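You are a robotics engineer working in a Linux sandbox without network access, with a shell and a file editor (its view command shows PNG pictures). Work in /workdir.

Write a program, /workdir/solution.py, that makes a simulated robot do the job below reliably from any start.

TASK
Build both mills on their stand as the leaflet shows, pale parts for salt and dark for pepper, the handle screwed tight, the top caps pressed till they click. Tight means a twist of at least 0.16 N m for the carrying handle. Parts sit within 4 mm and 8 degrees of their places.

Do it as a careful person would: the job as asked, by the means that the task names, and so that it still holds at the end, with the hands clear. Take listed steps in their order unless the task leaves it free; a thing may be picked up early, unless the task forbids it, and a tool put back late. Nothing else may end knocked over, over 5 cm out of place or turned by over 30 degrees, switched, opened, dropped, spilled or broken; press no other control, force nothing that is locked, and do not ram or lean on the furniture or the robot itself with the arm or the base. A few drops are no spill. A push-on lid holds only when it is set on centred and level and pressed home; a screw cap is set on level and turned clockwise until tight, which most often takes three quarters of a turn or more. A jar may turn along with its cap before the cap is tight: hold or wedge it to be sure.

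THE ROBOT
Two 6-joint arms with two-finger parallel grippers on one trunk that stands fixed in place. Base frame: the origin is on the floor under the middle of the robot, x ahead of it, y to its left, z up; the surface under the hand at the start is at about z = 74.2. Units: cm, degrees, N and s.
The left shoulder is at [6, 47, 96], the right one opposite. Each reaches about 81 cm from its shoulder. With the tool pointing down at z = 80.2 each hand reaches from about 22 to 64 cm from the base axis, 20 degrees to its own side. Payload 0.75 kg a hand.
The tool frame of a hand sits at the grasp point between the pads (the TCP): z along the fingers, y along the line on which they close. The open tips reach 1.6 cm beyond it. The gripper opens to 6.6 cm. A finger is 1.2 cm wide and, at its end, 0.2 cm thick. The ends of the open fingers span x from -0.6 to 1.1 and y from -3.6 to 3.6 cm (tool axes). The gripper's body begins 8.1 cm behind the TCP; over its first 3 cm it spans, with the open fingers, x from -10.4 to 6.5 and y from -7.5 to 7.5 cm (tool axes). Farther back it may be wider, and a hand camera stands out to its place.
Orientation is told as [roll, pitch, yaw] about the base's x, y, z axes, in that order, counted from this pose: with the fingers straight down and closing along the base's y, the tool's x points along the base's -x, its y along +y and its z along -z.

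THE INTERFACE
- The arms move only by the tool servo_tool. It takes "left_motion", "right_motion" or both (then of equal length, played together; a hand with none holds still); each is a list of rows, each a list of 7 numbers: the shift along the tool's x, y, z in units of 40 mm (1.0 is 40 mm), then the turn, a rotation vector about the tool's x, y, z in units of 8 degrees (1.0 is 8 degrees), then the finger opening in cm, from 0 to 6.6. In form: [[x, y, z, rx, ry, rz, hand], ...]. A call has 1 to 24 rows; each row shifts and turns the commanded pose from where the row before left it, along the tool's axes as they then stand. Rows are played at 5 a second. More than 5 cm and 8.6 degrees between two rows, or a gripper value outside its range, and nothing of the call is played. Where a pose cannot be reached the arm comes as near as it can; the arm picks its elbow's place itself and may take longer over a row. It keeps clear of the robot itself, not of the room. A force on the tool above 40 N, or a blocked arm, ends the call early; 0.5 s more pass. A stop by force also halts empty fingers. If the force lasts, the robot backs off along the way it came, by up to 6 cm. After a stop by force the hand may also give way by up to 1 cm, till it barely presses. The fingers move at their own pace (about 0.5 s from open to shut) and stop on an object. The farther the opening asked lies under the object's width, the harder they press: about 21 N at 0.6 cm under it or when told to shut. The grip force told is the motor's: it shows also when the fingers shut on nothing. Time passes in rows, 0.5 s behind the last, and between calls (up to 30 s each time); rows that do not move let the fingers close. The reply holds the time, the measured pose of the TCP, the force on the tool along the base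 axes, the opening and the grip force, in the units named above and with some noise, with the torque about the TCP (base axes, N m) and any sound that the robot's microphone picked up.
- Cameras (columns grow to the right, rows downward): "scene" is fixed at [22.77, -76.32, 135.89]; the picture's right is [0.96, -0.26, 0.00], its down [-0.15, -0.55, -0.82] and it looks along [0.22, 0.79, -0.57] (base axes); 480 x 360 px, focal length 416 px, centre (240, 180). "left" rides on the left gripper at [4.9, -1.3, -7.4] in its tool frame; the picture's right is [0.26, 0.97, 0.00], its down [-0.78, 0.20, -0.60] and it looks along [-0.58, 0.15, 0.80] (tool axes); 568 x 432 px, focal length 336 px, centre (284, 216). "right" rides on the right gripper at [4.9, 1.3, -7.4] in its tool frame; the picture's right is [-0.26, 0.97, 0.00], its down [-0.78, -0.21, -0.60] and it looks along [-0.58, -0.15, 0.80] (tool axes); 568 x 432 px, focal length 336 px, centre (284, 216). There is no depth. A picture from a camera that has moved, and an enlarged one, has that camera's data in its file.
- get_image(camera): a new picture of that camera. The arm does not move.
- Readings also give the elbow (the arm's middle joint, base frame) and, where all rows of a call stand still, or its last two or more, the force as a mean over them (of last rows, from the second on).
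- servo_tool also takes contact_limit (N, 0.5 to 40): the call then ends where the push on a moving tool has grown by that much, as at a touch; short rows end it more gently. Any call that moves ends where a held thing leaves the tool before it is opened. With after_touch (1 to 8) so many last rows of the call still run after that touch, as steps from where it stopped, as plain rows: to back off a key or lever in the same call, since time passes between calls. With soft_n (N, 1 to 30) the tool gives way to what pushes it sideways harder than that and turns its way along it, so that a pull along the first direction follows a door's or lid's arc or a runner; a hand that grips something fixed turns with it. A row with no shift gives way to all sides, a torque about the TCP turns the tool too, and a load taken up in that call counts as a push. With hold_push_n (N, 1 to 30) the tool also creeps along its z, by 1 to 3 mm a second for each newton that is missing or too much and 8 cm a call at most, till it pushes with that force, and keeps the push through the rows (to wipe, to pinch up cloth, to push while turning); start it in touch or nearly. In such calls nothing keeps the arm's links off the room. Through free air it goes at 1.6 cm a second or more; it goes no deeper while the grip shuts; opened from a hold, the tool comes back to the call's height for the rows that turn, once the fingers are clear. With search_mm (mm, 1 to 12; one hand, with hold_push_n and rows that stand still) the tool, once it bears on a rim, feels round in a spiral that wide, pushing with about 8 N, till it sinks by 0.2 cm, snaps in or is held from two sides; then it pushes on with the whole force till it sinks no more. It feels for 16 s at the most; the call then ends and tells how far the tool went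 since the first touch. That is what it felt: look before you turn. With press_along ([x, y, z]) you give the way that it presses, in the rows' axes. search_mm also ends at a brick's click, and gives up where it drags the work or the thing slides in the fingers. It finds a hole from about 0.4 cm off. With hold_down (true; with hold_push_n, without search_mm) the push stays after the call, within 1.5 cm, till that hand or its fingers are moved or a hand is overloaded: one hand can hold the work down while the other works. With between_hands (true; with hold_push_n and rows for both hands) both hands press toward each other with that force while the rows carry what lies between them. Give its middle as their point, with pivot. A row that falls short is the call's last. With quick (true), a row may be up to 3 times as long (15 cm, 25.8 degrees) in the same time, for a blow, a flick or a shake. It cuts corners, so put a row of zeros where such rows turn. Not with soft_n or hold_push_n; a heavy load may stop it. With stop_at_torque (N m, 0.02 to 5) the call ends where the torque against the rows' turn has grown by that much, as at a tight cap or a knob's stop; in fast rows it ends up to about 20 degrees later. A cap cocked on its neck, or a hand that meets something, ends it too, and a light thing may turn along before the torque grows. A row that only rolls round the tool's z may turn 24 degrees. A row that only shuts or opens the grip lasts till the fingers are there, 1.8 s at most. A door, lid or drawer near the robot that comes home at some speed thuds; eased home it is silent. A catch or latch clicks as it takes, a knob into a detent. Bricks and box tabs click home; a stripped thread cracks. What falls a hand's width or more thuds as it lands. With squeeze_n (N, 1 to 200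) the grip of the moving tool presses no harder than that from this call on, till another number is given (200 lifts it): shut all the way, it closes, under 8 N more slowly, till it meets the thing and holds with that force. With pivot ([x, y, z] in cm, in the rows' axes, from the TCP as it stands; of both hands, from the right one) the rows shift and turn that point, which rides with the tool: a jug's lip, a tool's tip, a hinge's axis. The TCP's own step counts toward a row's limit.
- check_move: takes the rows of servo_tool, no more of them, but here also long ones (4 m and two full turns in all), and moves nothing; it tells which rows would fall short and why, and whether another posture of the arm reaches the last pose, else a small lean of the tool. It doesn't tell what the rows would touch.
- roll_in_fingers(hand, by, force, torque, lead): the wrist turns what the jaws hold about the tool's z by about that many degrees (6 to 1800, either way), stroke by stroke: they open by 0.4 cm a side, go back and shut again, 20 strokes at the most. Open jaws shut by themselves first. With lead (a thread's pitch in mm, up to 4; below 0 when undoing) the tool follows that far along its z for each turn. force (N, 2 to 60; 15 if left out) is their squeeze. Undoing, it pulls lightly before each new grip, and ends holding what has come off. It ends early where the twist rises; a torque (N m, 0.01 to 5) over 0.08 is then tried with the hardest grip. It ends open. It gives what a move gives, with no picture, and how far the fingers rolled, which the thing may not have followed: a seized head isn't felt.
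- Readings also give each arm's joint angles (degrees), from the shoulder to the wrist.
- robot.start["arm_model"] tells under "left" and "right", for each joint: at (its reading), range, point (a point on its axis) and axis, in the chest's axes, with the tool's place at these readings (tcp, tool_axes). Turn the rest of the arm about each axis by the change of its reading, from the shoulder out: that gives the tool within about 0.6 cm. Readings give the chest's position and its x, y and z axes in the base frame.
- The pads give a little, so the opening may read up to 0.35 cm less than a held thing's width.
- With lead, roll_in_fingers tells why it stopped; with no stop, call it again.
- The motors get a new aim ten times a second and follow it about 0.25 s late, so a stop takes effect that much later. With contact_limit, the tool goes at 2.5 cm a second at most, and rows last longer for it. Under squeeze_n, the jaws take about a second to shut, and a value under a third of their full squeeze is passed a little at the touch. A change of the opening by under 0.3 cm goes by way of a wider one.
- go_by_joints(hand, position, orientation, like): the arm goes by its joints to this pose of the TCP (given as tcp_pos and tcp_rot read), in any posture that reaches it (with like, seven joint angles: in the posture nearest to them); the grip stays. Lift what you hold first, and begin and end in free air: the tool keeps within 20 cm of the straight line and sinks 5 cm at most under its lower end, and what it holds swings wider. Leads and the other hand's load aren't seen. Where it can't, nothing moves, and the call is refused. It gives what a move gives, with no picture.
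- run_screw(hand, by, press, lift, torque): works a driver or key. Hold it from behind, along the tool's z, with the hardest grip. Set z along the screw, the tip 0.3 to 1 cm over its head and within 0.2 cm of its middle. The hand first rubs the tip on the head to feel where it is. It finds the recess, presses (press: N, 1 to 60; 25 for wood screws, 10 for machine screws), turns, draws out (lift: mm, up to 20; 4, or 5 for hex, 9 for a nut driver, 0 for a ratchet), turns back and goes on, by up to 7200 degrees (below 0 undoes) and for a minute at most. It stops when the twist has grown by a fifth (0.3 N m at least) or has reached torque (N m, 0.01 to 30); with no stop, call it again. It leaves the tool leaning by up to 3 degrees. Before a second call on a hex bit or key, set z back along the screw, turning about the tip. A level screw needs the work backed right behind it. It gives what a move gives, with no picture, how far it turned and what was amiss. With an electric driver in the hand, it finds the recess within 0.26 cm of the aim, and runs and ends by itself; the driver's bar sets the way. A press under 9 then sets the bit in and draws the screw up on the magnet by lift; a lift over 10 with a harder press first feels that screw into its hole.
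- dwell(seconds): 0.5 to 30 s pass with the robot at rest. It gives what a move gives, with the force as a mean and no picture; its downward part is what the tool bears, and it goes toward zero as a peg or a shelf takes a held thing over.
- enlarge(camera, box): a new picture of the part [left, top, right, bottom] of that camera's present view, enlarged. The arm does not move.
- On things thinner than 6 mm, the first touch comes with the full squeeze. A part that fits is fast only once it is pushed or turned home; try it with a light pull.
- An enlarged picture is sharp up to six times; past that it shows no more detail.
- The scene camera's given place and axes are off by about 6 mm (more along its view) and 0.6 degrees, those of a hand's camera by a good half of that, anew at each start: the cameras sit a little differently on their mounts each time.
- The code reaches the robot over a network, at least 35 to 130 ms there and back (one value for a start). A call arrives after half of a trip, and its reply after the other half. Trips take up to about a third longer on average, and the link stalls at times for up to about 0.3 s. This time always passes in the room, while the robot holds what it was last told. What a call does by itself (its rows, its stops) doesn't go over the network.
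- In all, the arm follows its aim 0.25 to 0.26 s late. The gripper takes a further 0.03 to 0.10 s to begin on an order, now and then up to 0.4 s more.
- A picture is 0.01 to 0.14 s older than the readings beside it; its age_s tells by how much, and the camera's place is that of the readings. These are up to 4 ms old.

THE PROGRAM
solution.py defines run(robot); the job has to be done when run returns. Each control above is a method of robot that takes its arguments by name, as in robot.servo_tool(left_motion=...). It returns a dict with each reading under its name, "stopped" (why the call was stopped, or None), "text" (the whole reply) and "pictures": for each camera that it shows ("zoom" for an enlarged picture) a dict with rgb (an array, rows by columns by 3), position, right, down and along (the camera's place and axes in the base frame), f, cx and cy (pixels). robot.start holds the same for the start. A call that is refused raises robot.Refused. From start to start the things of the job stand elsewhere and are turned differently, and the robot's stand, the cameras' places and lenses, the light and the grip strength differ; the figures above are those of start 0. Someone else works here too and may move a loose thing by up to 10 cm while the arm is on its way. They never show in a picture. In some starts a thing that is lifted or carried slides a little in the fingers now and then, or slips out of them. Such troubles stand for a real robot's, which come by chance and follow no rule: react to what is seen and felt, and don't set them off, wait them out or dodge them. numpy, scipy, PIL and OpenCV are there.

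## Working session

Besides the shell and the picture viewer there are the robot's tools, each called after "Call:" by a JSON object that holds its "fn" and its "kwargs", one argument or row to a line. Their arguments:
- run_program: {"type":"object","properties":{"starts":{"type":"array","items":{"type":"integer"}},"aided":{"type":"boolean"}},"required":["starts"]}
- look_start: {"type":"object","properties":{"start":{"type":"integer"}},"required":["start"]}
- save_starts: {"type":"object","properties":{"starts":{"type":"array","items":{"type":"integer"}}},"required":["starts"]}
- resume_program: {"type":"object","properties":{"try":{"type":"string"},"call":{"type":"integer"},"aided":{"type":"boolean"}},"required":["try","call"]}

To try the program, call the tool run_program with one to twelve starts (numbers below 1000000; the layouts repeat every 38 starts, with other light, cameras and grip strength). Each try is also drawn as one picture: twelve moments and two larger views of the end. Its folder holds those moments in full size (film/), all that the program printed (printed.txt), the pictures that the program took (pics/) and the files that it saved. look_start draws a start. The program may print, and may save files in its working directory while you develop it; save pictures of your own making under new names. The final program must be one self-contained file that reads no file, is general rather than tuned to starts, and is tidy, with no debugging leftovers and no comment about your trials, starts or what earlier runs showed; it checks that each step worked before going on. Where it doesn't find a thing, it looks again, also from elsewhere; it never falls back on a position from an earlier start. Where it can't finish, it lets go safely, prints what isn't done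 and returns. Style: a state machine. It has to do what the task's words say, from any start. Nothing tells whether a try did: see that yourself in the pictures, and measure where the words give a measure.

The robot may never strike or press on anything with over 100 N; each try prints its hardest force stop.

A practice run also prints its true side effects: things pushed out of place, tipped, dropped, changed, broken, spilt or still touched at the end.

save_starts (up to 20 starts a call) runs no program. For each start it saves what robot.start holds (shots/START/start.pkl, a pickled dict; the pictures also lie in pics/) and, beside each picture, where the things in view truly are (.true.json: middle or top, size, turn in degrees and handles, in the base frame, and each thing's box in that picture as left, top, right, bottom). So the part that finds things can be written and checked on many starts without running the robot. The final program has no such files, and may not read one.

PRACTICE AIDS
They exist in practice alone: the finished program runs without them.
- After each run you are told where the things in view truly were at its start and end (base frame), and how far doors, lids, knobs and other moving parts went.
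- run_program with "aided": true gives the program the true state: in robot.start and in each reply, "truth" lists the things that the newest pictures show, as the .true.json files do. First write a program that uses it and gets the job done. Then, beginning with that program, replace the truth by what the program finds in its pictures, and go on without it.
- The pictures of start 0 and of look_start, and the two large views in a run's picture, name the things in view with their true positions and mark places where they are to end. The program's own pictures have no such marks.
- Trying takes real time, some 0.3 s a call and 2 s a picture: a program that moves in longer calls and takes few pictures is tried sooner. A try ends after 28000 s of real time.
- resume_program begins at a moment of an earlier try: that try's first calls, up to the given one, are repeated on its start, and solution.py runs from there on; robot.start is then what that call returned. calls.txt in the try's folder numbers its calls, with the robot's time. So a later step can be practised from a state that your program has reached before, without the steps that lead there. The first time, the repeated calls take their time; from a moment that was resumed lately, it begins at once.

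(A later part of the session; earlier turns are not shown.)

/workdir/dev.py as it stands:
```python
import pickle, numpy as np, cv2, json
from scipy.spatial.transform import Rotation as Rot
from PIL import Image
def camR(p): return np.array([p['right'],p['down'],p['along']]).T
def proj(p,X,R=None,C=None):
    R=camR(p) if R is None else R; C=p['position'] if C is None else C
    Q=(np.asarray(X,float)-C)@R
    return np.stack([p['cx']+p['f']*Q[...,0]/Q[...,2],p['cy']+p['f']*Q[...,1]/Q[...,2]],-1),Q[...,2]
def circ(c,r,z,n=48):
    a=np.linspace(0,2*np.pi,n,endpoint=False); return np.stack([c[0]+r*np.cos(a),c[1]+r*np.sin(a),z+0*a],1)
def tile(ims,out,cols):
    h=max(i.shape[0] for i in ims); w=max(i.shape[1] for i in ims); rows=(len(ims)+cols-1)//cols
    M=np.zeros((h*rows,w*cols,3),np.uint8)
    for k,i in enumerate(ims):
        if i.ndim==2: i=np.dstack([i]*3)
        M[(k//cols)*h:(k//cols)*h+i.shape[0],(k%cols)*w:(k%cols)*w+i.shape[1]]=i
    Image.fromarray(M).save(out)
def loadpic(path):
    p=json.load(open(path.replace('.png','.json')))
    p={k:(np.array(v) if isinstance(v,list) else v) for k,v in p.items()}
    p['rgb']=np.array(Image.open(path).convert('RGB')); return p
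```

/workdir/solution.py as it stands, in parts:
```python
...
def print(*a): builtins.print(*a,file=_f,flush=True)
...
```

View /workdir/tmp/m.png

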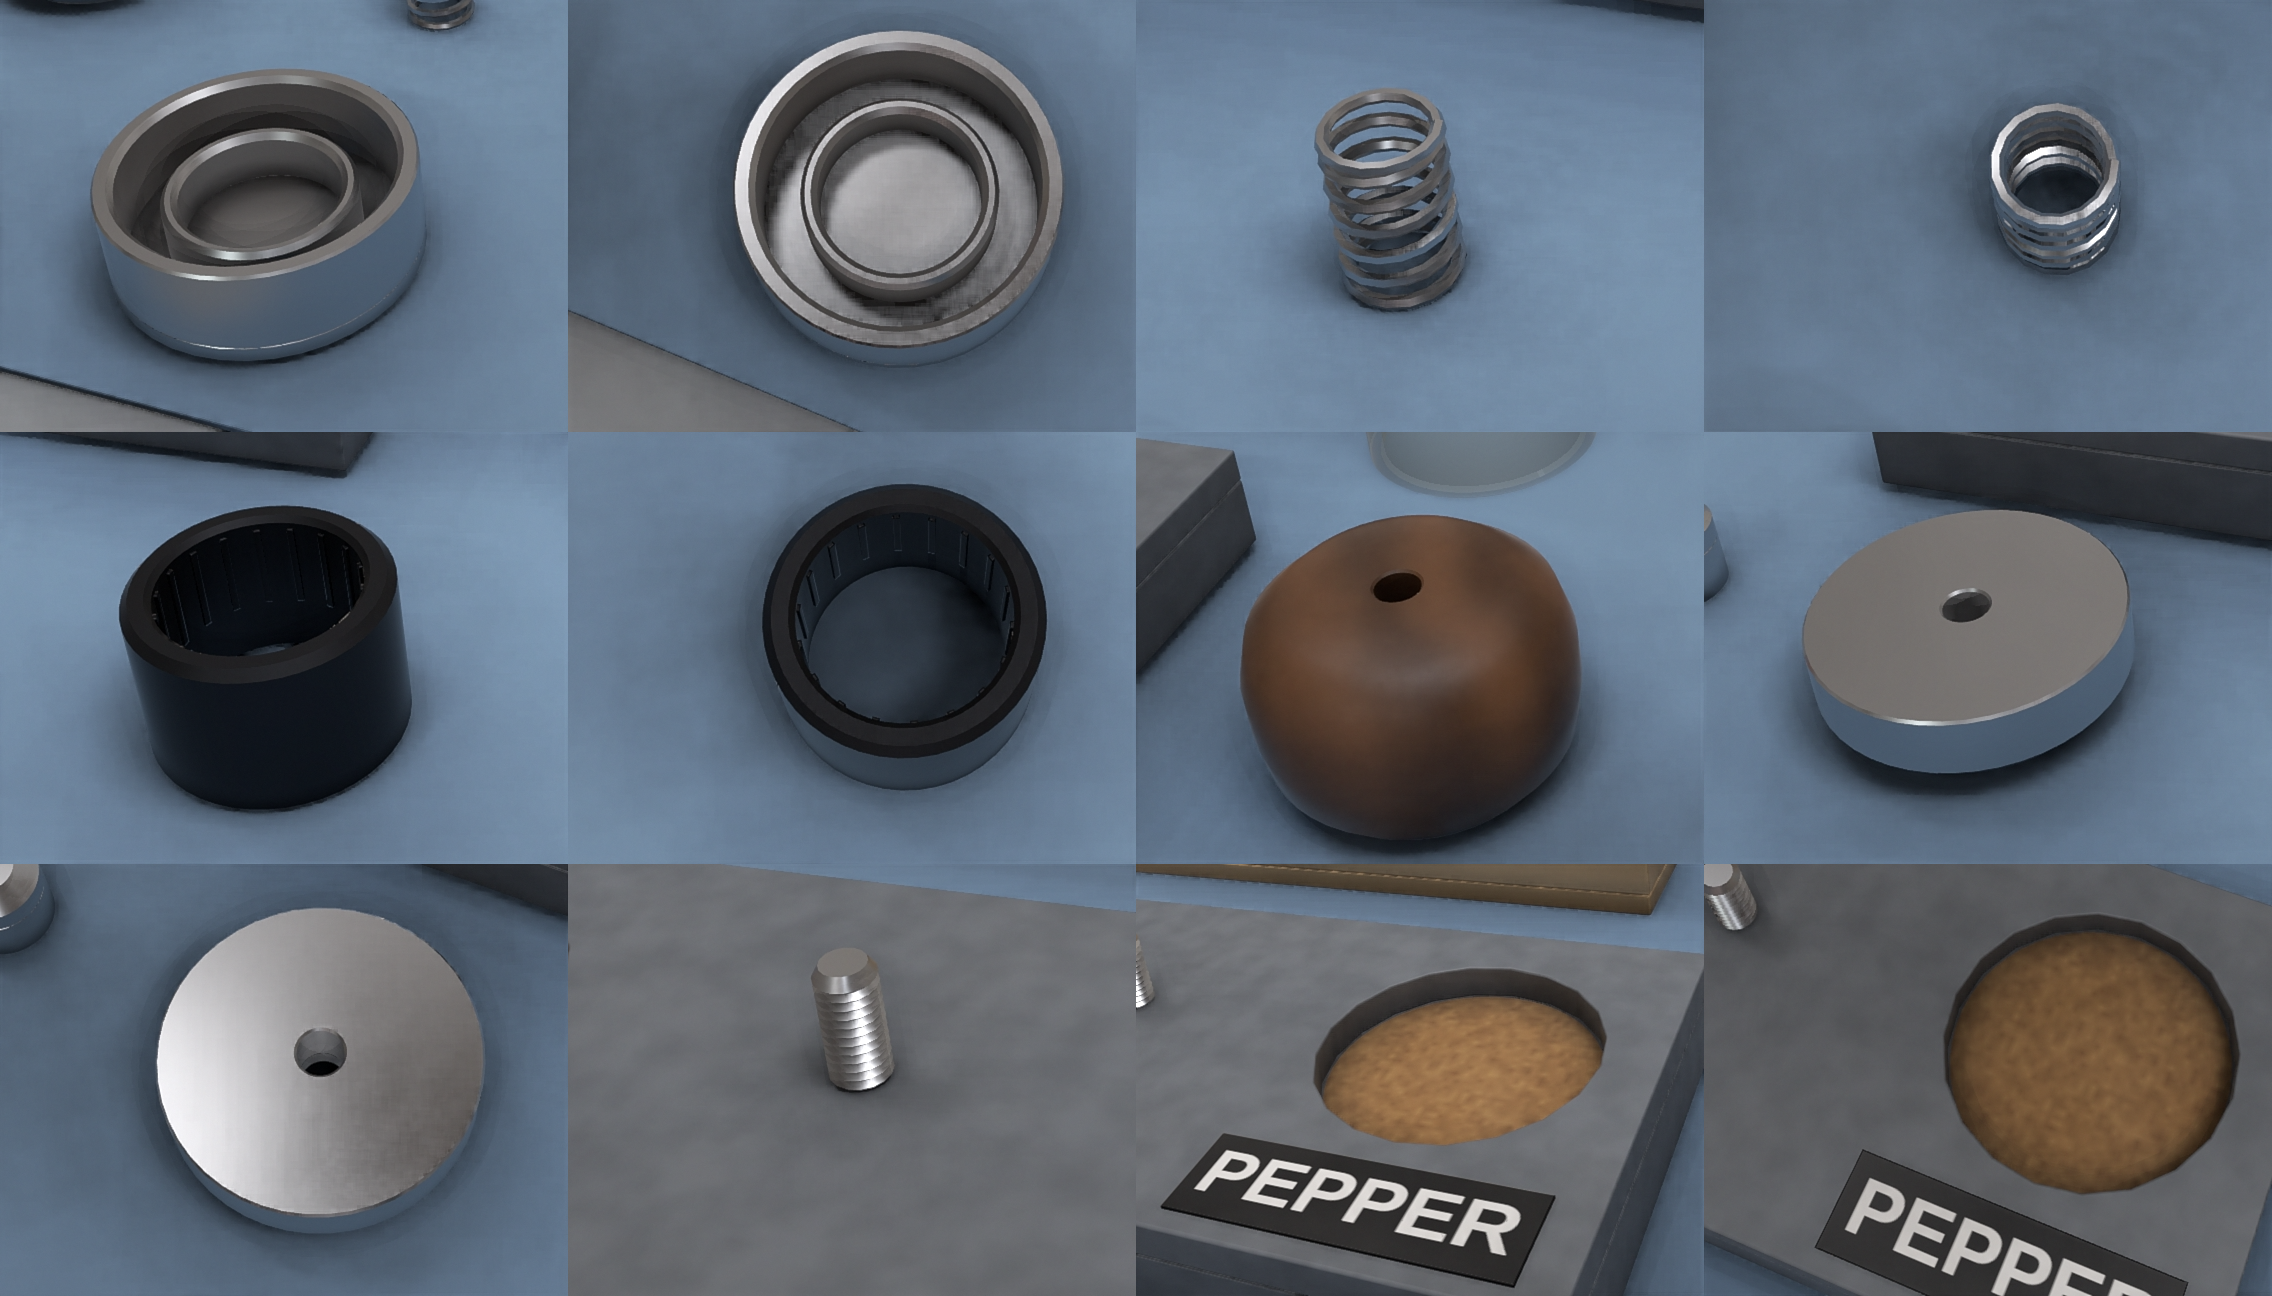

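View /workdir/tmp/m2.png

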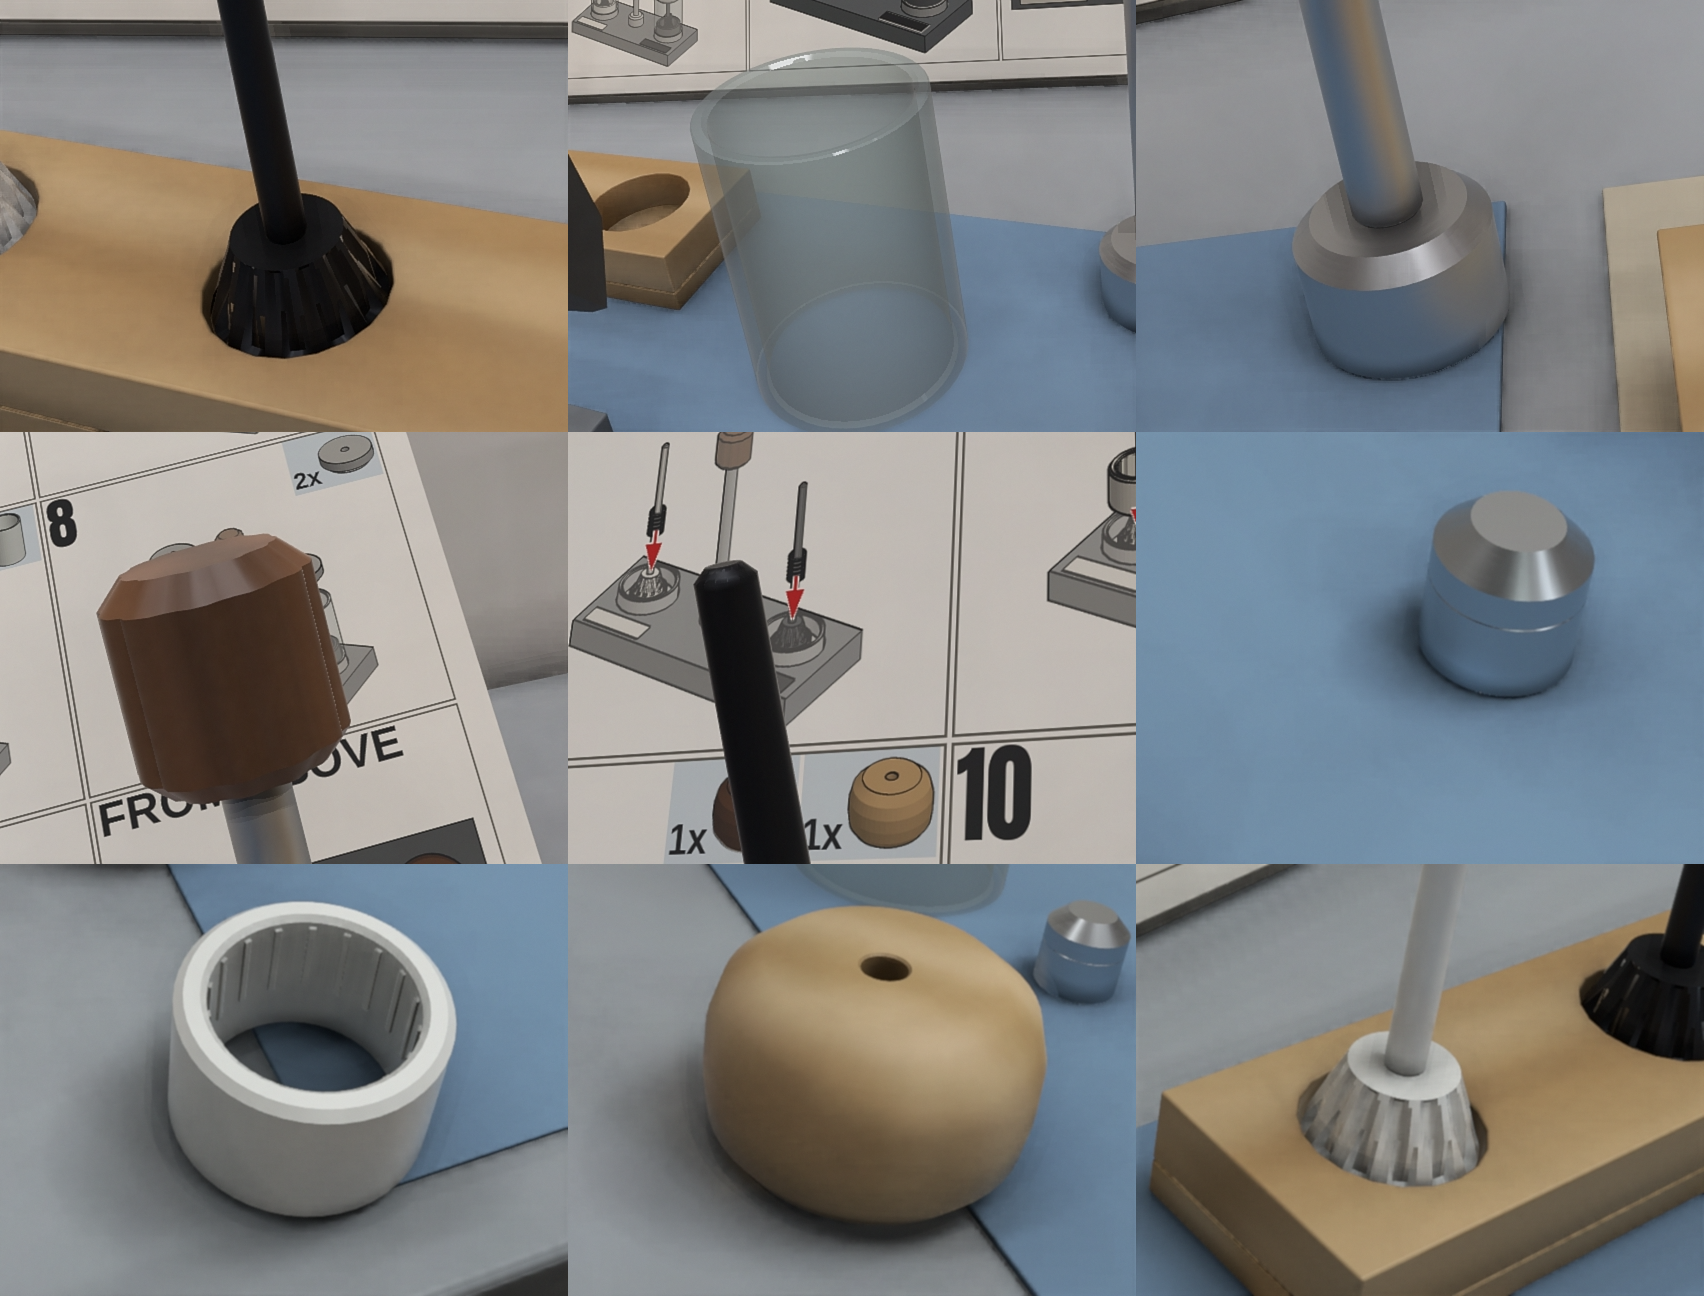

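```bash
mkdir -p /workdir/src; cd /workdir; cat > src/a_base.py <<'E'
import cv2
import numpy as np
from scipy.optimize import linear_sum_assignment
from scipy.spatial.transform import Rotation

UP = np.array([0.0, 0.0, 1.0])
TABLE = 74.15

norm = np.linalg.norm


def unit(v):
    return v / np.maximum(norm(v, axis=-1, keepdims=True), 1e-9)


def turn(rotvec):
    return cv2.Rodrigues(np.asarray(rotvec, float))[0]


def rotvec(R):
    return Rotation.from_matrix(R).as_rotvec()


def turn_z(degrees):
    return turn(UP * np.radians(degrees))


def swing(a, b):
    """The shortest rotation vector that takes direction a to direction b."""
    axis = np.cross(a, b)
    return unit(axis) * np.arctan2(norm(axis), a @ b)


class Pose:
    """A rigid placement: rotation matrix R and origin p."""

    def __init__(self, p=(0, 0, 0), R=None):
        self.p = np.array(p, float)
        self.R = np.eye(3) if R is None else np.array(R, float)

    def __matmul__(self, other):
        return Pose(self.p + self.R @ other.p, self.R @ other.R)

    def inv(self):
        return Pose(-self.R.T @ self.p, self.R.T)

    def out(self, points):
        return np.asarray(points, float) @ self.R.T + self.p

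    def into(self, points):
        return (np.asarray(points, float) - self.p) @ self.R

    def moved(self, step):
        """Shifted by step[:3] and turned about its origin by step[3:], in outer axes."""
        return Pose(self.p + step[:3], turn(step[3:]) @ self.R if len(step) > 3 else self.R)

    def minus(self, other):
        return np.r_[self.p - other.p, rotvec(self.R @ other.R.T)]

    def towards(self, other, share):
        return self.moved(other.minus(self) * share)

    @property
    def axis(self):
        return self.R[:, 2]
E
cat > src/b_shapes.py <<'E'


# --------------------------------------------------------------------------------------
# Shapes of the kit's parts, in cm
# --------------------------------------------------------------------------------------

class Lathe:
    """A turned surface. Its profile (radius, height, is it a sharp edge) has the solid on its left."""

    def __init__(self, profile, at=(0, 0, 0), opaque=True):
        profile = np.array(profile, float)
        self.r, self.z, self.sharp = profile[:, 0], profile[:, 1], profile[:, 2] > 0
        self.at, self.opaque = np.array(at, float), opaque
        self.normal = unit(np.c_[np.diff(self.z), -np.diff(self.r)])

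    def edges(self, eye, step):
        """Points and tangents of the creases and outlines that face the eye."""
        eye = eye - self.at
        far, bearing = np.hypot(eye[0], eye[1]), np.arctan2(eye[1], eye[0])
        points, tangents = [], []
        for i, (r, z) in enumerate(zip(self.r, self.z)):
            if r < 0.05:
                continue
            count = int(np.clip(2 * np.pi * r / step, 10, 72))
            a = (np.arange(count) + 0.5) * 2 * np.pi / count
            sides = self.normal[max(i - 1, 0):i + 1]
            facing = sides[:, :1] * (far * np.cos(a) - r) + sides[:, 1:] * (eye[2] - z) > 0
            keep = facing.any(0) & (self.sharp[i] | ~facing.all(0))
            if not self.opaque and self.sharp[i]:
                keep[:] = True
            a = a[keep] + bearing
            points.append(np.c_[r * np.cos(a), r * np.sin(a), np.full(len(a), z)])
            tangents.append(np.c_[-np.sin(a), np.cos(a), np.zeros(len(a))])
        for i, (nr, nz) in enumerate(self.normal):
            cosine = (self.r[i] - nz * (eye[2] - self.z[i]) / nr) / far if nr > 0.05 else 2
            if abs(cosine) >= 1:
                continue
            dr, dz = self.r[i + 1] - self.r[i], self.z[i + 1] - self.z[i]
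            count = int(np.clip(round(np.hypot(dr, dz) / step), 0, 40))
            t = (np.arange(count) + 0.5) / max(count, 1)
            for a in (bearing + np.arccos(cosine), bearing - np.arccos(cosine)):
                r = self.r[i] + dr * t
                points.append(np.c_[r * np.cos(a), r * np.sin(a), self.z[i] + dz * t])
                tangents.append(np.tile([dr * np.cos(a), dr * np.sin(a), dz], (count, 1)))
        return np.vstack(points) + self.at, np.vstack(tangents)

    def hides(self, points, eye):
        if not self.opaque:
            return np.zeros(len(points), bool)
        p, d = points - self.at, unit(eye - points)
        reach = norm(eye - points, axis=1)[:, None]
        r0, z0 = self.r[:-1] - 0.02 * self.normal[:, 0], self.z[:-1] - 0.02 * self.normal[:, 1]
        dr, dz = np.diff(self.r), np.diff(self.z)
        dz = np.where(np.abs(dz) < 1e-3, 1e-3, dz)
        slope = dr / dz
        r_here, r_rate = r0 + slope * (p[:, 2:] - z0), slope * d[:, 2:]
        a = (d[:, :2] ** 2).sum(1)[:, None] - r_rate ** 2 + 1e-12
        b = (d[:, :2] * p[:, :2]).sum(1)[:, None] - r_here * r_rate
        c = (p[:, :2] ** 2).sum(1)[:, None] - r_here ** 2
        root = b * b - a * c
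        hit = np.zeros(root.shape, bool)
        for sign in (-1, 1):
            t = (-b + sign * np.sqrt(np.maximum(root, 0))) / a
            share = (p[:, 2:] + t * d[:, 2:] - z0) / dz
            hit |= (root > 0) & (t > 0.12) & (t < reach) & (share > 0) & (share < 1)
        return hit.any(1)


class Block:
    """A box with round pockets (x, y, radius) in its top."""

    def __init__(self, low, high, pockets=()):
        self.low, self.high, self.pockets = np.array(low, float), np.array(high, float), pockets

    def edges(self, eye, step):
        points, tangents = [np.zeros((0, 3))], [np.zeros((0, 3))]
        ends = np.array([self.low, self.high])
        facing = np.array([eye < self.low, eye > self.high])
        for k in range(3):
            i, j = (k + 1) % 3, (k + 2) % 3
            count = int(min((self.high[k] - self.low[k]) / step, 40))
            for a, b in np.ndindex(2, 2):
                on_floor = (i == 2 and a == 0) or (j == 2 and b == 0)
                if count and (facing[a, i] or facing[b, j]) and not on_floor:
                    line = np.empty((count, 3))
                    line[:, i], line[:, j] = ends[a, i], ends[b, j]
                    line[:, k] = np.linspace(self.low[k], self.high[k], count + 2)[1:-1]
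                    points.append(line)
                    tangents.append(np.tile(np.eye(3)[k], (count, 1)))
        return np.vstack(points), np.vstack(tangents)

    def hides(self, points, eye):
        d = eye - points + 1e-9
        t0, t1 = (self.low + 0.04 - points) / d, (self.high - 0.04 - points) / d
        enter, leave = np.minimum(t0, t1).max(1), np.maximum(t0, t1).min(1)
        hit = (enter < leave) & (leave > 0) & (enter < 1) & (self.high[2] - self.low[2] > 0.1)
        for x, y, radius in self.pockets:
            hit &= np.hypot(points[:, 0] - x, points[:, 1] - y) > radius + 0.1
        return hit


class Shape:
    """What a thing looks like (pieces) and the room it takes (cylinders: radius, from, to)."""

    def __init__(self, pieces, bulk):
        self.pieces, self.bulk = pieces, bulk
        self.radius, self.height = max(b[0] for b in bulk), max(b[2] for b in bulk)

    def edges(self, eye, step):
        found = [piece.edges(eye, step) for piece in self.pieces]
        return np.vstack([f[0] for f in found]), np.vstack([f[1] for f in found])

    def hides(self, points, eye):
        return np.any([piece.hides(points, eye) for piece in self.pieces], axis=0)


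def turned(profile, bulk, opaque=True):
    return Shape([Lathe(profile, opaque=opaque)], bulk)


def pocket(x, radius, floor, top):
    return Lathe([(radius + 0.3, top, 0), (radius, top, 1), (radius, floor, 1), (0, floor, 0)], at=(x, 0, 0))


STAND_TOP, SEAT_FLOOR, SEAT_X, SEAT_R = 2.2, 1.5, 6.6, 2.75
RACK_TOP, RACK_FLOOR, RACK_PITCH = 2.0, 0.6, 6.0

SHAPES = {
    "foot": turned([(0, 0, 0), (2.5, 0, 0), (2.6, 0.15, 0), (2.6, 1.8, 1), (2.42, 1.8, 1), (2.3, 1.68, 1), (2.3, 0.4, 0),
                    (1.6, 0.4, 0), (1.6, 1.4, 1), (1.4, 1.4, 1), (1.4, 0.4, 0), (0, 0.4, 0)], [(2.6, 0, 1.8)]),
    "spindle": turned([(0, 0, 0), (1.3, 0, 0), (1.3, 1.0, 0), (0.75, 2.6, 1), (0.3, 2.6, 0), (0.3, 13.45, 0),
                       (0.18, 13.6, 0), (0, 13.6, 0)], [(1.3, 0, 2.6), (0.3, 2.6, 13.6)]),
    "spring": turned([(0.55, 0, 0), (0.7, 0, 0), (0.7, 2.0, 1), (0.55, 2.0, 1), (0.55, 0, 0)], [(0.7, 0, 2.0)]),
    "ring": turned([(1.75, 0, 0), (2.2, 0, 0), (2.2, 2.65, 1), (2.05, 2.8, 0), (1.75, 2.8, 1), (1.75, 0, 0)],
                   [(2.2, 0, 2.8)]),
    "barrel": turned([(2.35, 0, 1), (2.6, 0, 1), (2.6, 7.0, 1), (2.35, 7.0, 1), (2.35, 0, 0)], [(2.6, 0, 7.0)], False),
    "collar": turned([(0.4, 0, 0), (2.2, 0, 0), (2.2, 0.6, 0), (2.6, 0.6, 0), (2.6, 1.58, 1), (0.4, 1.6, 1), (0.4, 0, 0)],
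                     [(2.6, 0, 1.6)]),
    "head": turned([(0.4, 0, 0), (2.2, 0, 0), (2.55, 0.6, 0), (2.7, 1.3, 0), (2.7, 1.9, 0), (2.4, 2.7, 0), (1.8, 3.2, 0),
                    (0.4, 3.2, 1), (0.4, 0, 0)], [(2.7, 0, 3.2)]),
    "cap": turned([(0, 0, 0), (0.85, 0, 0), (0.85, 1.3, 1), (0.5, 1.7, 1), (0, 1.7, 0)], [(0.85, 0, 1.7)]),
    "handle": turned([(0, 0, 0), (1.3, 0, 0), (1.3, 1.5, 1), (1.0, 1.8, 1), (0.5, 1.8, 0), (0.5, 13.5, 0), (1.1, 13.5, 0),
                      (1.5, 13.9, 0), (1.5, 16.1, 1), (1.1, 16.5, 0), (0, 16.5, 0)],
                     [(1.3, 0, 1.8), (0.5, 1.8, 13.5), (1.5, 13.5, 16.5)]),
    "stand": Shape([Block((-11.2, -4.75, 0), (11.2, 4.75, STAND_TOP), [(x, 0, SEAT_R) for x in (-SEAT_X, SEAT_X)]),
                    pocket(-SEAT_X, SEAT_R, SEAT_FLOOR, STAND_TOP), pocket(SEAT_X, SEAT_R, SEAT_FLOOR, STAND_TOP),
                    Lathe([(0.4, STAND_TOP, 0), (0.4, 3.85, 0), (0.28, 4.0, 1), (0, 4.0, 0)])], [(12.2, 0, 4.0)]),
}
E
cat > src/c_vision.py <<'E'


# --------------------------------------------------------------------------------------
# Fitting shapes and cameras to the edges in pictures
# --------------------------------------------------------------------------------------

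class Frame:
    """A pose to be estimated, with the information (inverse covariance) held about it beforehand."""

    def __init__(self, pose, info=None):
        self.pose, self.info = pose, info


def trust(xy, z, tilt, yaw):
    """Information matrix from deviations in cm and degrees, along the base axes."""
    return np.diag(1 / np.r_[xy, xy, z, np.radians([tilt, tilt, yaw])] ** 2)


class Thing(Frame):
    def __init__(self, kind, pose, info=None):
        super().__init__(pose, info)
        self.kind, self.shape = kind, SHAPES[kind]

    @property
    def middle(self):
        return self.pose.out(UP * self.shape.height / 2)

    @property
    def top(self):
        return self.pose.out(UP * self.shape.height)


class Picture:
    """An image taken by a camera that sits at `mount` on the frame `carrier`."""

    def __init__(self, data, carrier, mount=Pose()):
        self.rgb, self.f = np.asarray(data["rgb"], np.uint8), float(data["f"])
        self.centre = np.array([data["cx"], data["cy"]]) - 0.5
        self.carrier, self.mount = carrier, mount
        self.size = np.array(self.rgb.shape[1::-1])
        self.blind = np.zeros(self.rgb.shape[:2], np.uint8)
        self.tone = cv2.GaussianBlur(np.log(self.rgb.astype(np.float32) + 30), (0, 0), 0.8)
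        self.ridges = {}

    @property
    def pose(self):
        return self.carrier.pose @ self.mount

    def project(self, points):
        q = self.pose.into(points)
        return self.centre + self.f * q[..., :2] / np.maximum(q[..., 2:], 0.1), q[..., 2]

    def ray(self, pixels):
        q = (np.asarray(pixels, float) - self.centre) / self.f
        return unit(np.concatenate([q, np.ones(q.shape[:-1] + (1,))], -1) @ self.pose.R.T)

    def shows(self, points, margin=3):
        uv, depth = self.project(points)
        inside = (depth > 1) & (uv > margin).all(-1) & (uv < self.size - 1 - margin).all(-1)
        ij = np.clip(np.round(uv), 0, self.size - 1).astype(int)
        return inside & (self.blind[ij[..., 1], ij[..., 0]] == 0)

    def sample(self, image, uv):
        uv = np.asarray(uv, np.float32)
        return cv2.remap(image, uv[..., 0], uv[..., 1], cv2.INTER_LINEAR, borderMode=cv2.BORDER_REPLICATE)

    def ridge_maps(self, blur):
        """For eight directions, how much more edge there is at each pixel than round about."""
        if blur not in self.ridges:
            gx, gy = (cv2.Sobel(self.tone, cv2.CV_32F, *order, scale=1 / 8) for order in ((1, 0), (0, 1)))
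            xx, xy, yy = (gx * gx).mean(2), (gx * gy).mean(2), (gy * gy).mean(2)
            strength, angle = np.sqrt(xx + yy), 0.5 * np.arctan2(2 * xy, xx - yy)
            grid = np.dstack(np.meshgrid(np.arange(self.size[0]), np.arange(self.size[1])))
            across = np.dstack([np.cos(angle), np.sin(angle)])
            crest = np.maximum(self.sample(strength, grid + across), self.sample(strength, grid - across)) <= strength
            strength = crest * (self.blind == 0) * strength ** 2 / (strength ** 2 + EDGE ** 2)
            maps = []
            for k in range(8):
                lines = (strength * np.cos(angle - k * np.pi / 8) ** 16).astype(np.float32)
                near = np.minimum(cv2.GaussianBlur(lines, (0, 0), blur) * 2.5 * blur, 1)
                maps.append(near - cv2.blur(near, (int(6 * blur) * 2 + 1,) * 2))
            self.ridges[blur] = np.array(maps)
        return self.ridges[blur]


EDGE = 0.016


class Outline:
    """The edges of one thing that a picture should show."""

    def __init__(self, picture, thing, others=(), spacing=5.0):
        self.picture, self.thing = picture, thing
        eye = picture.pose.p
        step = max(spacing * norm(thing.middle - eye) / picture.f, 0.06)
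        local, tangents = thing.shape.edges(thing.pose.into(eye), step)
        seen = ~thing.shape.hides(local, thing.pose.into(eye))
        self.possible = seen.sum()
        points = thing.pose.out(local)
        seen &= picture.shows(points) & (points[:, 2] > TABLE - 1)
        for other in others:
            if other is not thing and seen.any() and in_line(eye, thing, other):
                seen[seen] = ~other.shape.hides(other.pose.into(points[seen]), other.pose.into(eye))
        self.points, tangents = points[seen], unit(tangents[seen]) @ thing.pose.R.T
        self.uv, self.depth = picture.project(self.points)
        self.along = unit(picture.project(self.points + 0.01 * tangents)[0] - self.uv)
        self.across = self.along[:, ::-1] * [1, -1]

    def __len__(self):
        return len(self.points)

    def peaks(self, reach):
        """Offsets (pixels) and weights of the picture's edges across each point."""
        t = np.arange(-reach - 2, reach + 3)
        line = self.uv[:, None] + t[None, :, None] * self.across[:, None]
        tone = sum(self.picture.sample(self.picture.tone, line + k * self.along[:, None]) for k in (-1.5, 0, 1.5)) / 3
        slope = np.sqrt(((tone[:, 2:] - tone[:, :-2]) ** 2).mean(2)) / 2
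        left, mid, right = slope[:, :-2], slope[:, 1:-1], slope[:, 2:]
        weight = np.where((mid > left) & (mid >= right), mid ** 2 / (mid ** 2 + EDGE ** 2), 0)
        weight *= self.picture.sample(self.picture.blind, line[:, 2:-2]) == 0
        offset = t[2:-2] + np.clip(0.5 * (right - left) / np.maximum(2 * mid - left - right, 1e-9), -0.5, 0.5)
        return offset, weight * (0.5 + 0.5 * mid / (mid.max(1, keepdims=True) + 1e-9))

    def pull(self):
        """How far each point goes across its edge (pixels) per cm that it moves."""
        pose = self.picture.pose
        q = pose.into(self.points)
        slope = np.c_[self.across, -(self.across * q[:, :2]).sum(1) / q[:, 2]] * self.picture.f / q[:, 2:]
        return slope @ pose.R.T

    def support(self):
        """The share of the points that lie on an edge of the picture."""
        if not len(self):
            return 0.0
        offset, weight = self.peaks(4)
        slack = np.hypot(0.9, 0.025 * self.picture.f / self.depth)[:, None]
        return float((weight * np.exp(-0.5 * (offset / slack) ** 2)).max(1).mean())


def in_line(eye, thing, other):
    a, b = thing.middle - eye, other.middle - eye
    size_a, size_b = (np.hypot(t.shape.radius, t.shape.height / 2) for t in (thing, other))
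    if norm(a) < size_a or norm(b) < size_b:
        return True
    return norm(swing(unit(a), unit(b))) < np.arcsin(size_a / norm(a)) + np.arcsin(size_b / norm(b))


def shift_scores(picture, uv, across, reach, blur, weights=None):
    """The edge evidence for the points when all are shifted alike, by up to `reach` pixels."""
    maps = picture.ridge_maps(blur)
    bins = np.round(np.arctan2(across[:, 1], across[:, 0]) * 8 / np.pi).astype(int) % 8
    weights = np.ones(len(uv)) if weights is None else weights
    scores = np.zeros((2 * reach + 1, 2 * reach + 1), np.float32)
    width, height = picture.size
    for (u, v), k, w in zip(np.round(uv).astype(int).tolist(), bins, weights):
        u0, u1, v0, v1 = max(u - reach, 0), min(u + reach + 1, width), max(v - reach, 0), min(v + reach + 1, height)
        if u0 < u1 and v0 < v1:
            scores[v0 - v + reach:v1 - v + reach, u0 - u + reach:u1 - u + reach] += w * maps[k, v0:v1, u0:u1]
    return scores / max(weights.sum(), 1e-9)


def adjust(pictures, things, blurs=(4, 2, 1), others=()):
    """Move every frame that has `info` till the things' outlines lie on the pictures' edges.

    Returns the frames' joint covariance as a function of two frames."""
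    frames = [f for f in dict.fromkeys([p.carrier for p in pictures] + list(things)) if f.info is not None]
    slot = {f: slice(6 * i, 6 * i + 6) for i, f in enumerate(frames)}
    before = {f: getattr(f, "expected", f.pose) for f in frames}
    prior = np.zeros((6 * len(frames),) * 2)
    for f in frames:
        prior[slot[f], slot[f]] = f.info
    normal = prior
    for blur in blurs:
        rows = []
        for picture in pictures:
            for thing in things:
                outline = Outline(picture, thing, list(things) + list(others))
                if len(outline) < 4:
                    continue
                pull, jacobian, columns = outline.pull(), [], []
                for frame, sign in ((thing, 1), (picture.carrier, -1)):
                    if frame in slot:
                        jacobian.append(sign * np.c_[pull, np.cross(outline.points - frame.pose.p, pull)])
                        columns += range(slot[frame].start, slot[frame].stop)
                if columns:
                    slack = np.hypot(0.6, 0.015 * picture.f / outline.depth)[:, None]
                    rows.append((np.hstack(jacobian), np.array(columns), slack,
                                 *outline.peaks(int(min(3 * blur * slack.max() + 2, 60)))))
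        gone = np.concatenate([f.pose.minus(before[f]) for f in frames])
        step = np.zeros(len(gone))
        for width in blur * np.geomspace(1.2, 0.7, 6):
            normal, right = prior.copy(), -prior @ gone
            for jacobian, columns, slack, offset, weight in rows:
                near = weight * np.exp(-0.5 * ((offset - (jacobian @ step[columns])[:, None]) / (width * 1.5 * slack)) ** 2)
                total = near.sum(1)
                aim = (near * offset).sum(1) / (total + 1e-12)
                w = total / (total + 0.25) / (slack[:, 0] ** 2 * max(width, 1) * (1 + len(total) / 25))
                normal[np.ix_(columns, columns)] += jacobian.T @ (jacobian * w[:, None])
                right[columns] += jacobian.T @ (w * aim)
            step = np.linalg.solve(normal, right)
        for f in frames:
            f.pose = f.pose.moved(step[slot[f]])
    covariance = np.linalg.inv(normal)
    return lambda a, b: covariance[slot[a], slot[b]] if a in slot and b in slot else np.zeros((6, 6))


def aim_camera(picture, things, degrees, others=()):
    """Turn the picture's carrier about the lens to where the things' outlines fit best."""
    outlines = [o for o in (Outline(picture, t, list(things) + list(others), 7.0) for t in things) if len(o) > 5]
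    if not outlines:
        return 0.0
    uv, across = np.vstack([o.uv for o in outlines]), np.vstack([o.across for o in outlines])
    points = np.vstack([o.points for o in outlines])
    reach, lens = int(np.radians(degrees) * picture.f * 1.2), picture.pose
    rays = lens.into(points)
    best = (-1.0, np.zeros(3))
    for _ in range(2):
        base = best[1]
        for roll in np.radians(np.linspace(-degrees, degrees, 2 * int(degrees / 1.5 + 1) + 1)):
            q = rays @ turn(base * [1, 1, 0] + [0, 0, roll])
            scores = shift_scores(picture, picture.centre + picture.f * q[:, :2] / q[:, 2:], across, reach, 2.0)
            v, u = np.unravel_index(scores.argmax(), scores.shape)
            if scores[v, u] > best[0]:
                mid = uv.mean(0) - picture.centre
                spin = swing(unit(np.r_[mid + [u - reach, v - reach], picture.f]), unit(np.r_[mid, picture.f]))
                best = (scores[v, u], rotvec(turn(base * [1, 1, 0] + [0, 0, roll]) @ turn(spin)))
        reach = reach // 3
    picture.carrier.pose = Pose(lens.p, lens.R @ turn(best[1])) @ picture.mount.inv()
    return best[0]
E
cat > build.py <<'E'
import glob,sys
def source(extra=(),upto='z'):
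    return ''.join(open(f).read() for f in sorted(glob.glob('/workdir/src/*.py')) if f.split('/')[-1][0]<=upto)+''.join('\n\n'+open(f).read() for f in extra)
if __name__=='__main__':
    open('/workdir/solution.py','w').write(source(sys.argv[1:]))
E
cat >> dev.py <<'E'
import build
open('/workdir/tmp/S.py','w').write(build.source())
import sys; sys.path.insert(0,'/workdir/tmp')
import S
from S import *
np.set_printoptions(precision=2,suppress=True,linewidth=160)
def truth_things(T):
    out=[]
    for t in T:
        k=t['name'].split()[-1]; c=t['centre']; h=SHAPES[k].height
        z=c[2]-h/2
        if abs(z-TABLE)<0.11 and t['foot_top_z'][0]>74.05: z=TABLE
        th=Thing(k,Pose([c[0],c[1],z],turn_z(t['yaw']))); th.name=t['name']; th.tilt=t['tilt']; out.append(th)
    return out
def cam_pose(p):
    u,_,v=np.linalg.svd(camR(p)); return Pose(p['position'],u@v)
def draw(pic,things,scale=1,others=(),flip=False,col=(255,0,0),spacing=5.0):
    im=cv2.resize(pic.rgb,None,fx=scale,fy=scale,interpolation=cv2.INTER_CUBIC)
    b=cv2.resize(pic.blind,None,fx=scale,fy=scale,interpolation=cv2.INTER_NEAREST)>0
    im[b,2]=np.minimum(im[b,2].astype(int)+50,255)
    for t in things:
        o=Outline(pic,t,list(things)+list(others),spacing)
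        for u in o.uv: cv2.circle(im,tuple(int(v) for v in np.round(((u+0.5)*scale-0.5)*8)),6,col,-1,cv2.LINE_AA,3)
    return np.ascontiguousarray(im[::-1,::-1]) if flip else im
def finger_mask(rgb):
    m=(rgb.max(2)<48).astype(np.uint8); m=cv2.morphologyEx(m,cv2.MORPH_OPEN,np.ones((9,9),np.uint8))
    n,l=cv2.connectedComponents(m); keep=[k for k in set(l[-1])|set(l[:,0])|set(l[:,-1]) if k]
    return cv2.dilate(np.isin(l,keep).astype(np.uint8),np.ones((9,9),np.uint8))
R0=np.diag([-1.,1,-1])
def tcp_of(r,s): return Pose(r[s+'_tcp_pos'],Rot.from_euler('xyz',r[s+'_tcp_rot'],degrees=True).as_matrix()@R0)
E
cat > t1.py <<'E'
from dev import *
import time
ims=[];OUT=[]
for st in (0,4):
  L=pickle.load(open(f'runs/006_start{st}/log.pkl','rb'))
  for k,(s,r,g) in enumerate(L):
    p=g['pictures'][s]; tool=tcp_of(r,s); mount=tool.inv()@cam_pose(p)
    fr=Frame(tool,trust(1,1,4,4)); fr.expected=tool
    pic=Picture(p,fr,mount); pic.blind=finger_mask(pic.rgb)
    T=truth_things(g['truth']); t0=time.time()
    sc=aim_camera(pic,T,6); cov=adjust([pic],T,(6,4,2,1.5,1))
    e=fr.pose.minus(tool); sup=np.mean([Outline(pic,t,T).support() for t in T if len(Outline(pic,t,T))>20])
    print(st,k,s[0],'sc %.2f sup %.2f'%(sc,sup),'dp',e[:3],'rot(tool)',np.degrees(e[3:]@tool.R),'sd',np.sqrt(np.diag(cov(fr,fr)))[:3].max().round(2),np.round(r[s+'_joint angles']).astype(int))
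    OUT.append((st,s,r,tool,fr.pose,mount,cov(fr,fr),sup))
    if k in (1,4,5,17): ims.append(draw(pic,T))
pickle.dump(OUT,open('tmp/poses.pkl','wb'))
tile(ims,'tmp/m.png',4)
E
time python3 t1.py
```

```text
0 0 r sc 0.30 sup 0.59 dp [-0.08  0.34  0.13] rot(tool) [-2.11  0.88 -1.67] sd 0.04 [48  8  0 94  0 80 18]
0 1 r sc 0.28 sup 0.61 dp [0.03 0.18 0.02] rot(tool) [-2.38  0.58 -2.15] sd 0.04 [58 28  0 62  0 90 14]
0 2 r sc 0.30 sup 0.59 dp [0.07 0.24 0.06] rot(tool) [-2.56 -0.13 -2.03] sd 0.04 [41 19  0 77  0 85 -4]
0 3 r sc 0.29 sup 0.60 dp [0.14 0.09 0.06] rot(tool) [-1.47 -0.21 -0.64] sd 0.03 [ 40   9   0 104   2  49  -7]
0 4 r sc 0.25 sup 0.59 dp [ 0.4  -0.14  0.19] rot(tool) [-0.39 -0.19 -0.04] sd 0.03 [ 38  -4   0 131  13  19 -18]
0 5 r sc 0.21 sup 0.47 dp [ 0.42 -0.25  0.28] rot(tool) [0.07 0.09 0.14] sd 0.04 [ 39  10   0 119  18  12 -23]
0 6 r sc 0.28 sup 0.54 dp [ 0.47 -0.3   0.19] rot(tool) [-0.25 -0.16 -0.17] sd 0.07 [ 39   4   0 117  14  17 -18]
0 7 r sc 0.28 sup 0.56 dp [ 0.27 -0.36 -0.08] rot(tool) [ 0.13  0.98 -0.31] sd 0.07 [ 49   4   0 114 -46  28  64]
0 8 r sc 0.27 sup 0.61 dp [ 0.29 -0.1   0.4 ] rot(tool) [ 0.39 -1.5  -0.2 ] sd 0.11 [ 30   6   0 112  51  36 -76]
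0 9 r sc 0.30 sup 0.56 dp [ 0.06 -0.07 -0.01] rot(tool) [-1.3  -0.39 -0.97] sd 0.09 [45 19  0 80  0 50  0]
0 10 r sc 0.27 sup 0.52 dp [-0.02  0.21  0.01] rot(tool) [-1.86 -0.29 -1.42] sd 0.07 [31 19  0 79  0 71  1]
0 11 r sc 0.34 sup 0.63 dp [ 0.12  0.16 -0.01] rot(tool) [-2.44  0.04 -3.01] sd 0.04 [ 31  41   0  44   0 110   1]
0 12 r sc 0.31 sup 0.59 dp [ 0.05  0.05 -0.02] rot(tool) [-2.31  0.56 -3.49] sd 0.05 [ 47  42   0  41   8 121  19]
0 13 r sc 0.35 sup 0.68 dp [-0.04  0.07 -0.12] rot(tool) [-0.85  1.98 -1.96] sd 0.05 [49 22  0 73  0 86 69]
0 14 r sc 0.33 sup 0.57 dp [-0.12  0.19 -0.06] rot(tool) [-1.85 -1.8  -1.96] sd 0.06 [ 49  22   0  73   0  86 -40]
0 15 r sc 0.30 sup 0.60 dp [-0.05  0.32  0.11] rot(tool) [-2.11  0.92 -1.7 ] sd 0.04 [48  8  0 93  0 81 18]
0 16 l sc 0.25 sup 0.55 dp [0.15 0.27 0.07] rot(tool) [2.5  2.4  3.39] sd 0.05 [48  6  0 93  0 81 18]
0 17 l sc 0.30 sup 0.58 dp [0.27 0.38 0.23] rot(tool) [2.72 2.25 3.79] sd 0.05 [58 27  0 62  0 91 13]
0 18 l sc 0.27 sup 0.54 dp [-0.11  0.15  0.1 ] rot(tool) [2.85 1.23 3.48] sd 0.05 [41 19  0 77  0 85 -4]
0 19 l sc 0.25 sup 0.54 dp [ 0.27  0.28 -0.23] rot(tool) [2.59 1.13 1.99] sd 0.04 [ 40   9   0 103   3  49  -7]
0 20 l sc 0.22 sup 0.54 dp [ 0.51  0.27 -0.23] rot(tool) [1.7  1.1  1.22] sd 0.03 [ 38  -3   0 130  13  20 -18]
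0 21 l sc 0.19 sup 0.48 dp [ 0.47  0.34 -0.14] rot(tool) [1.14 1.17 0.97] sd 0.05 [ 39  10   0 119  18  12 -22]
0 22 l sc 0.21 sup 0.46 dp [0.1  0.18 0.16] rot(tool) [0.52 1.43 1.03] sd 0.08 [ 39   4   0 117  15  16 -18]
0 23 l sc 0.22 sup 0.45 dp [ 0.53  0.8  -0.11] rot(tool) [-1.97  1.82  1.41] sd 0.16 [ 49   4   0 114 -46  28  64]
0 24 l sc 0.22 sup 0.53 dp [ 0.05 -0.07  0.66] rot(tool) [ 1.16 -1.18  1.8 ] sd 0.08 [ 30   6   0 112  51  36 -75]
0 25 l sc 0.24 sup 0.49 dp [ 0.17  0.19 -0.09] rot(tool) [1.51 1.49 2.17] sd 0.07 [45 19  0 81  0 50  0]
0 26 l sc 0.27 sup 0.44 dp [-0.67  0.53 -0.43] rot(tool) [ 2.58 -0.67  2.78] sd 0.1 [31 19  0 79  0 71  1]
0 27 l sc 0.28 sup 0.60 dp [-0.54  0.34  0.2 ] rot(tool) [2.49 0.16 4.52] sd 0.07 [ 31  40   0  44   1 110   1]
0 28 l sc 0.28 sup 0.53 dp [0.01 0.24 0.35] rot(tool) [1.71 1.89 5.09] sd 0.08 [ 46  41   0  42   8 121  19]
0 29 l sc 0.31 sup 0.56 dp [0.29 0.41 0.1 ] rot(tool) [-0.44  3.21  3.75] sd 0.13 [49 22  0 73  0 86 69]
0 30 l sc 0.28 sup 0.57 dp [-0.17  0.38  0.09] rot(tool) [ 3.26 -0.87  3.59] sd 0.04 [ 49  22   0  73   0  86 -40]
0 31 l sc 0.25 sup 0.55 dp [0.16 0.26 0.05] rot(tool) [2.49 2.38 3.36] sd 0.04 [48  8  0 93  0 80 18]
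4 0 r sc 0.25 sup 0.66 dp [ 0.83  0.21 -0.19] rot(tool) [ 2.03  1.53 -1.54] sd 0.08 [48  8  0 93  0 81 18]
4 1 r sc 0.23 sup 0.65 dp [ 0.63  0.33 -0.4 ] rot(tool) [ 1.93  1.5  -1.22] sd 0.05 [58 27  0 62  0 90 13]
4 2 r sc 0.25 sup 0.66 dp [ 0.52  0.4  -0.35] rot(tool) [ 1.53  2.16 -1.4 ] sd 0.06 [40 19  0 77  0 85 -5]
4 3 r sc 0.22 sup 0.63 dp [ 0.51  0.56 -0.31] rot(tool) [ 0.87  2.19 -2.47] sd 0.03 [ 40   9   0 103   3  49  -7]
4 4 r sc 0.23 sup 0.62 dp [ 0.31  0.85 -0.22] rot(tool) [-0.48  2.12 -2.92] sd 0.03 [ 38  -3   0 131  14  19 -20]
4 5 r sc 0.17 sup 0.61 dp [ 0.04  0.99 -0.24] rot(tool) [-0.69  1.88 -2.97] sd 0.04 [ 39  10   0 119  23  12 -27]
4 6 r sc 0.19 sup 0.59 dp [ 0.11  0.99 -0.14] rot(tool) [-0.45  2.18 -2.77] sd 0.06 [ 39   4   0 117  16  17 -19]
4 7 r sc 0.19 sup 0.63 dp [1.03 0.45 0.33] rot(tool) [ 1.43  0.3  -2.74] sd 0.08 [ 49   4   0 114 -45  28  63]
4 8 r sc 0.19 sup 0.64 dp [-0.37  1.16 -0.  ] rot(tool) [-1.89  1.88 -2.46] sd 0.06 [ 30   6   0 112  52  37 -76]
4 9 r sc 0.21 sup 0.56 dp [ 0.52  0.62 -0.25] rot(tool) [ 0.96  2.05 -2.36] sd 0.05 [45 19  0 81  0 50  0]
4 10 r sc 0.29 sup 0.61 dp [ 0.5   0.2  -0.37] rot(tool) [ 1.36  1.48 -1.97] sd 0.11 [31 19  0 79  1 71  0]
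4 11 r sc 0.30 sup 0.69 dp [ 0.22  0.13 -0.47] rot(tool) [ 1.57  1.18 -0.56] sd 0.1 [ 31  40   0  45   1 110   0]
4 12 r sc 0.29 sup 0.62 dp [ 0.32  0.03 -0.61] rot(tool) [ 1.91  0.75 -0.29] sd 0.08 [ 46  41   0  41   8 121  19]
4 13 r sc 0.21 sup 0.71 dp [ 0.9  -0.06 -0.49] rot(tool) [ 2.77 -1.49 -1.33] sd 0.15 [49 22  0 73  0 87 69]
4 14 r sc 0.26 sup 0.64 dp [ 0.01  0.33 -0.42] rot(tool) [-0.09  2.67 -1.38] sd 0.04 [ 49  22   0  73   0  86 -41]
4 15 r sc 0.24 sup 0.67 dp [ 0.82  0.23 -0.21] rot(tool) [ 1.99  1.53 -1.55] sd 0.08 [48  8  0 93  0 80 18]
4 16 l sc 0.25 sup 0.52 dp [-0.1  -0.74 -0.49] rot(tool) [-1.25 -2.66  1.61] sd 0.05 [48  6  0 93  0 81 18]
4 17 l sc 0.24 sup 0.54 dp [-0.27 -0.7  -0.64] rot(tool) [-1.28 -2.68  1.48] sd 0.05 [58 28  0 62  0 90 13]
4 18 l sc 0.19 sup 0.53 dp [-0.2  -0.55 -0.51] rot(tool) [-2.32 -2.09  1.47] sd 0.05 [41 19  0 77  0 85 -4]
4 19 l sc 0.22 sup 0.47 dp [-0.33 -0.61 -0.24] rot(tool) [-1.59 -2.15  2.58] sd 0.04 [ 40   9   0 103   2  49  -7]
4 20 l sc 0.22 sup 0.48 dp [-0.33 -0.63  0.28] rot(tool) [-0.86 -1.56  3.05] sd 0.03 [ 38  -3   0 131  13  19 -18]
4 21 l sc 0.16 sup 0.50 dp [-0.62 -0.63  0.12] rot(tool) [-0.99 -1.93  3.14] sd 0.04 [ 39  10   0 119  19  12 -23]
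4 22 l sc 0.18 sup 0.49 dp [-0.55 -0.58 -0.02] rot(tool) [-0.77 -2.22  3.19] sd 0.07 [ 39   4   0 117  16  16 -20]
4 23 l sc 0.18 sup 0.53 dp [-0.69 -1.35  0.35] rot(tool) [ 2.6  -0.94  3.44] sd 0.1 [ 49   4   0 114 -47  28  65]
4 24 l sc 0.26 sup 0.55 dp [-0.62 -0.02 -0.55] rot(tool) [-2.69  0.89  2.63] sd 0.08 [ 30   6   0 112  52  36 -76]
4 25 l sc 0.22 sup 0.57 dp [-0.6  -0.89 -0.08] rot(tool) [-1.57 -2.26  2.79] sd 0.09 [45 19  0 80  0 51  0]
4 26 l sc 0.20 sup 0.31 dp [-0.46  0.33 -0.05] rot(tool) [-0.29 -4.05  1.91] sd 0.09 [31 20  0 79  0 71  1]
4 27 l sc 0.26 sup 0.54 dp [-0.41 -0.25 -0.71] rot(tool) [-1.99 -2.99  0.63] sd 0.07 [ 31  41   0  44   1 110   1]
4 28 l sc 0.22 sup 0.50 dp [-0.62 -0.72 -1.13] rot(tool) [-1.59 -3.07 -0.1 ] sd 0.05 [ 46  42   0  41   8 121  19]
4 29 l sc 0.26 sup 0.55 dp [-0.3  -0.78 -0.73] rot(tool) [ 1.51 -3.42  1.6 ] sd 0.06 [49 22  0 73  0 86 69]
4 30 l sc 0.23 sup 0.53 dp [-0.4  -0.51 -0.7 ] rot(tool) [-3.34 -0.32  1.44] sd 0.06 [ 49  22   0  73   0  86 -40]
4 31 l sc 0.25 sup 0.52 dp [-0.23 -0.71 -0.61] rot(tool) [-1.44 -2.91  1.63] sd 0.05 [48  8  0 93  0 81 18]
real	0m32.822s
user	0m31.740s
sys	0m0.689s
```

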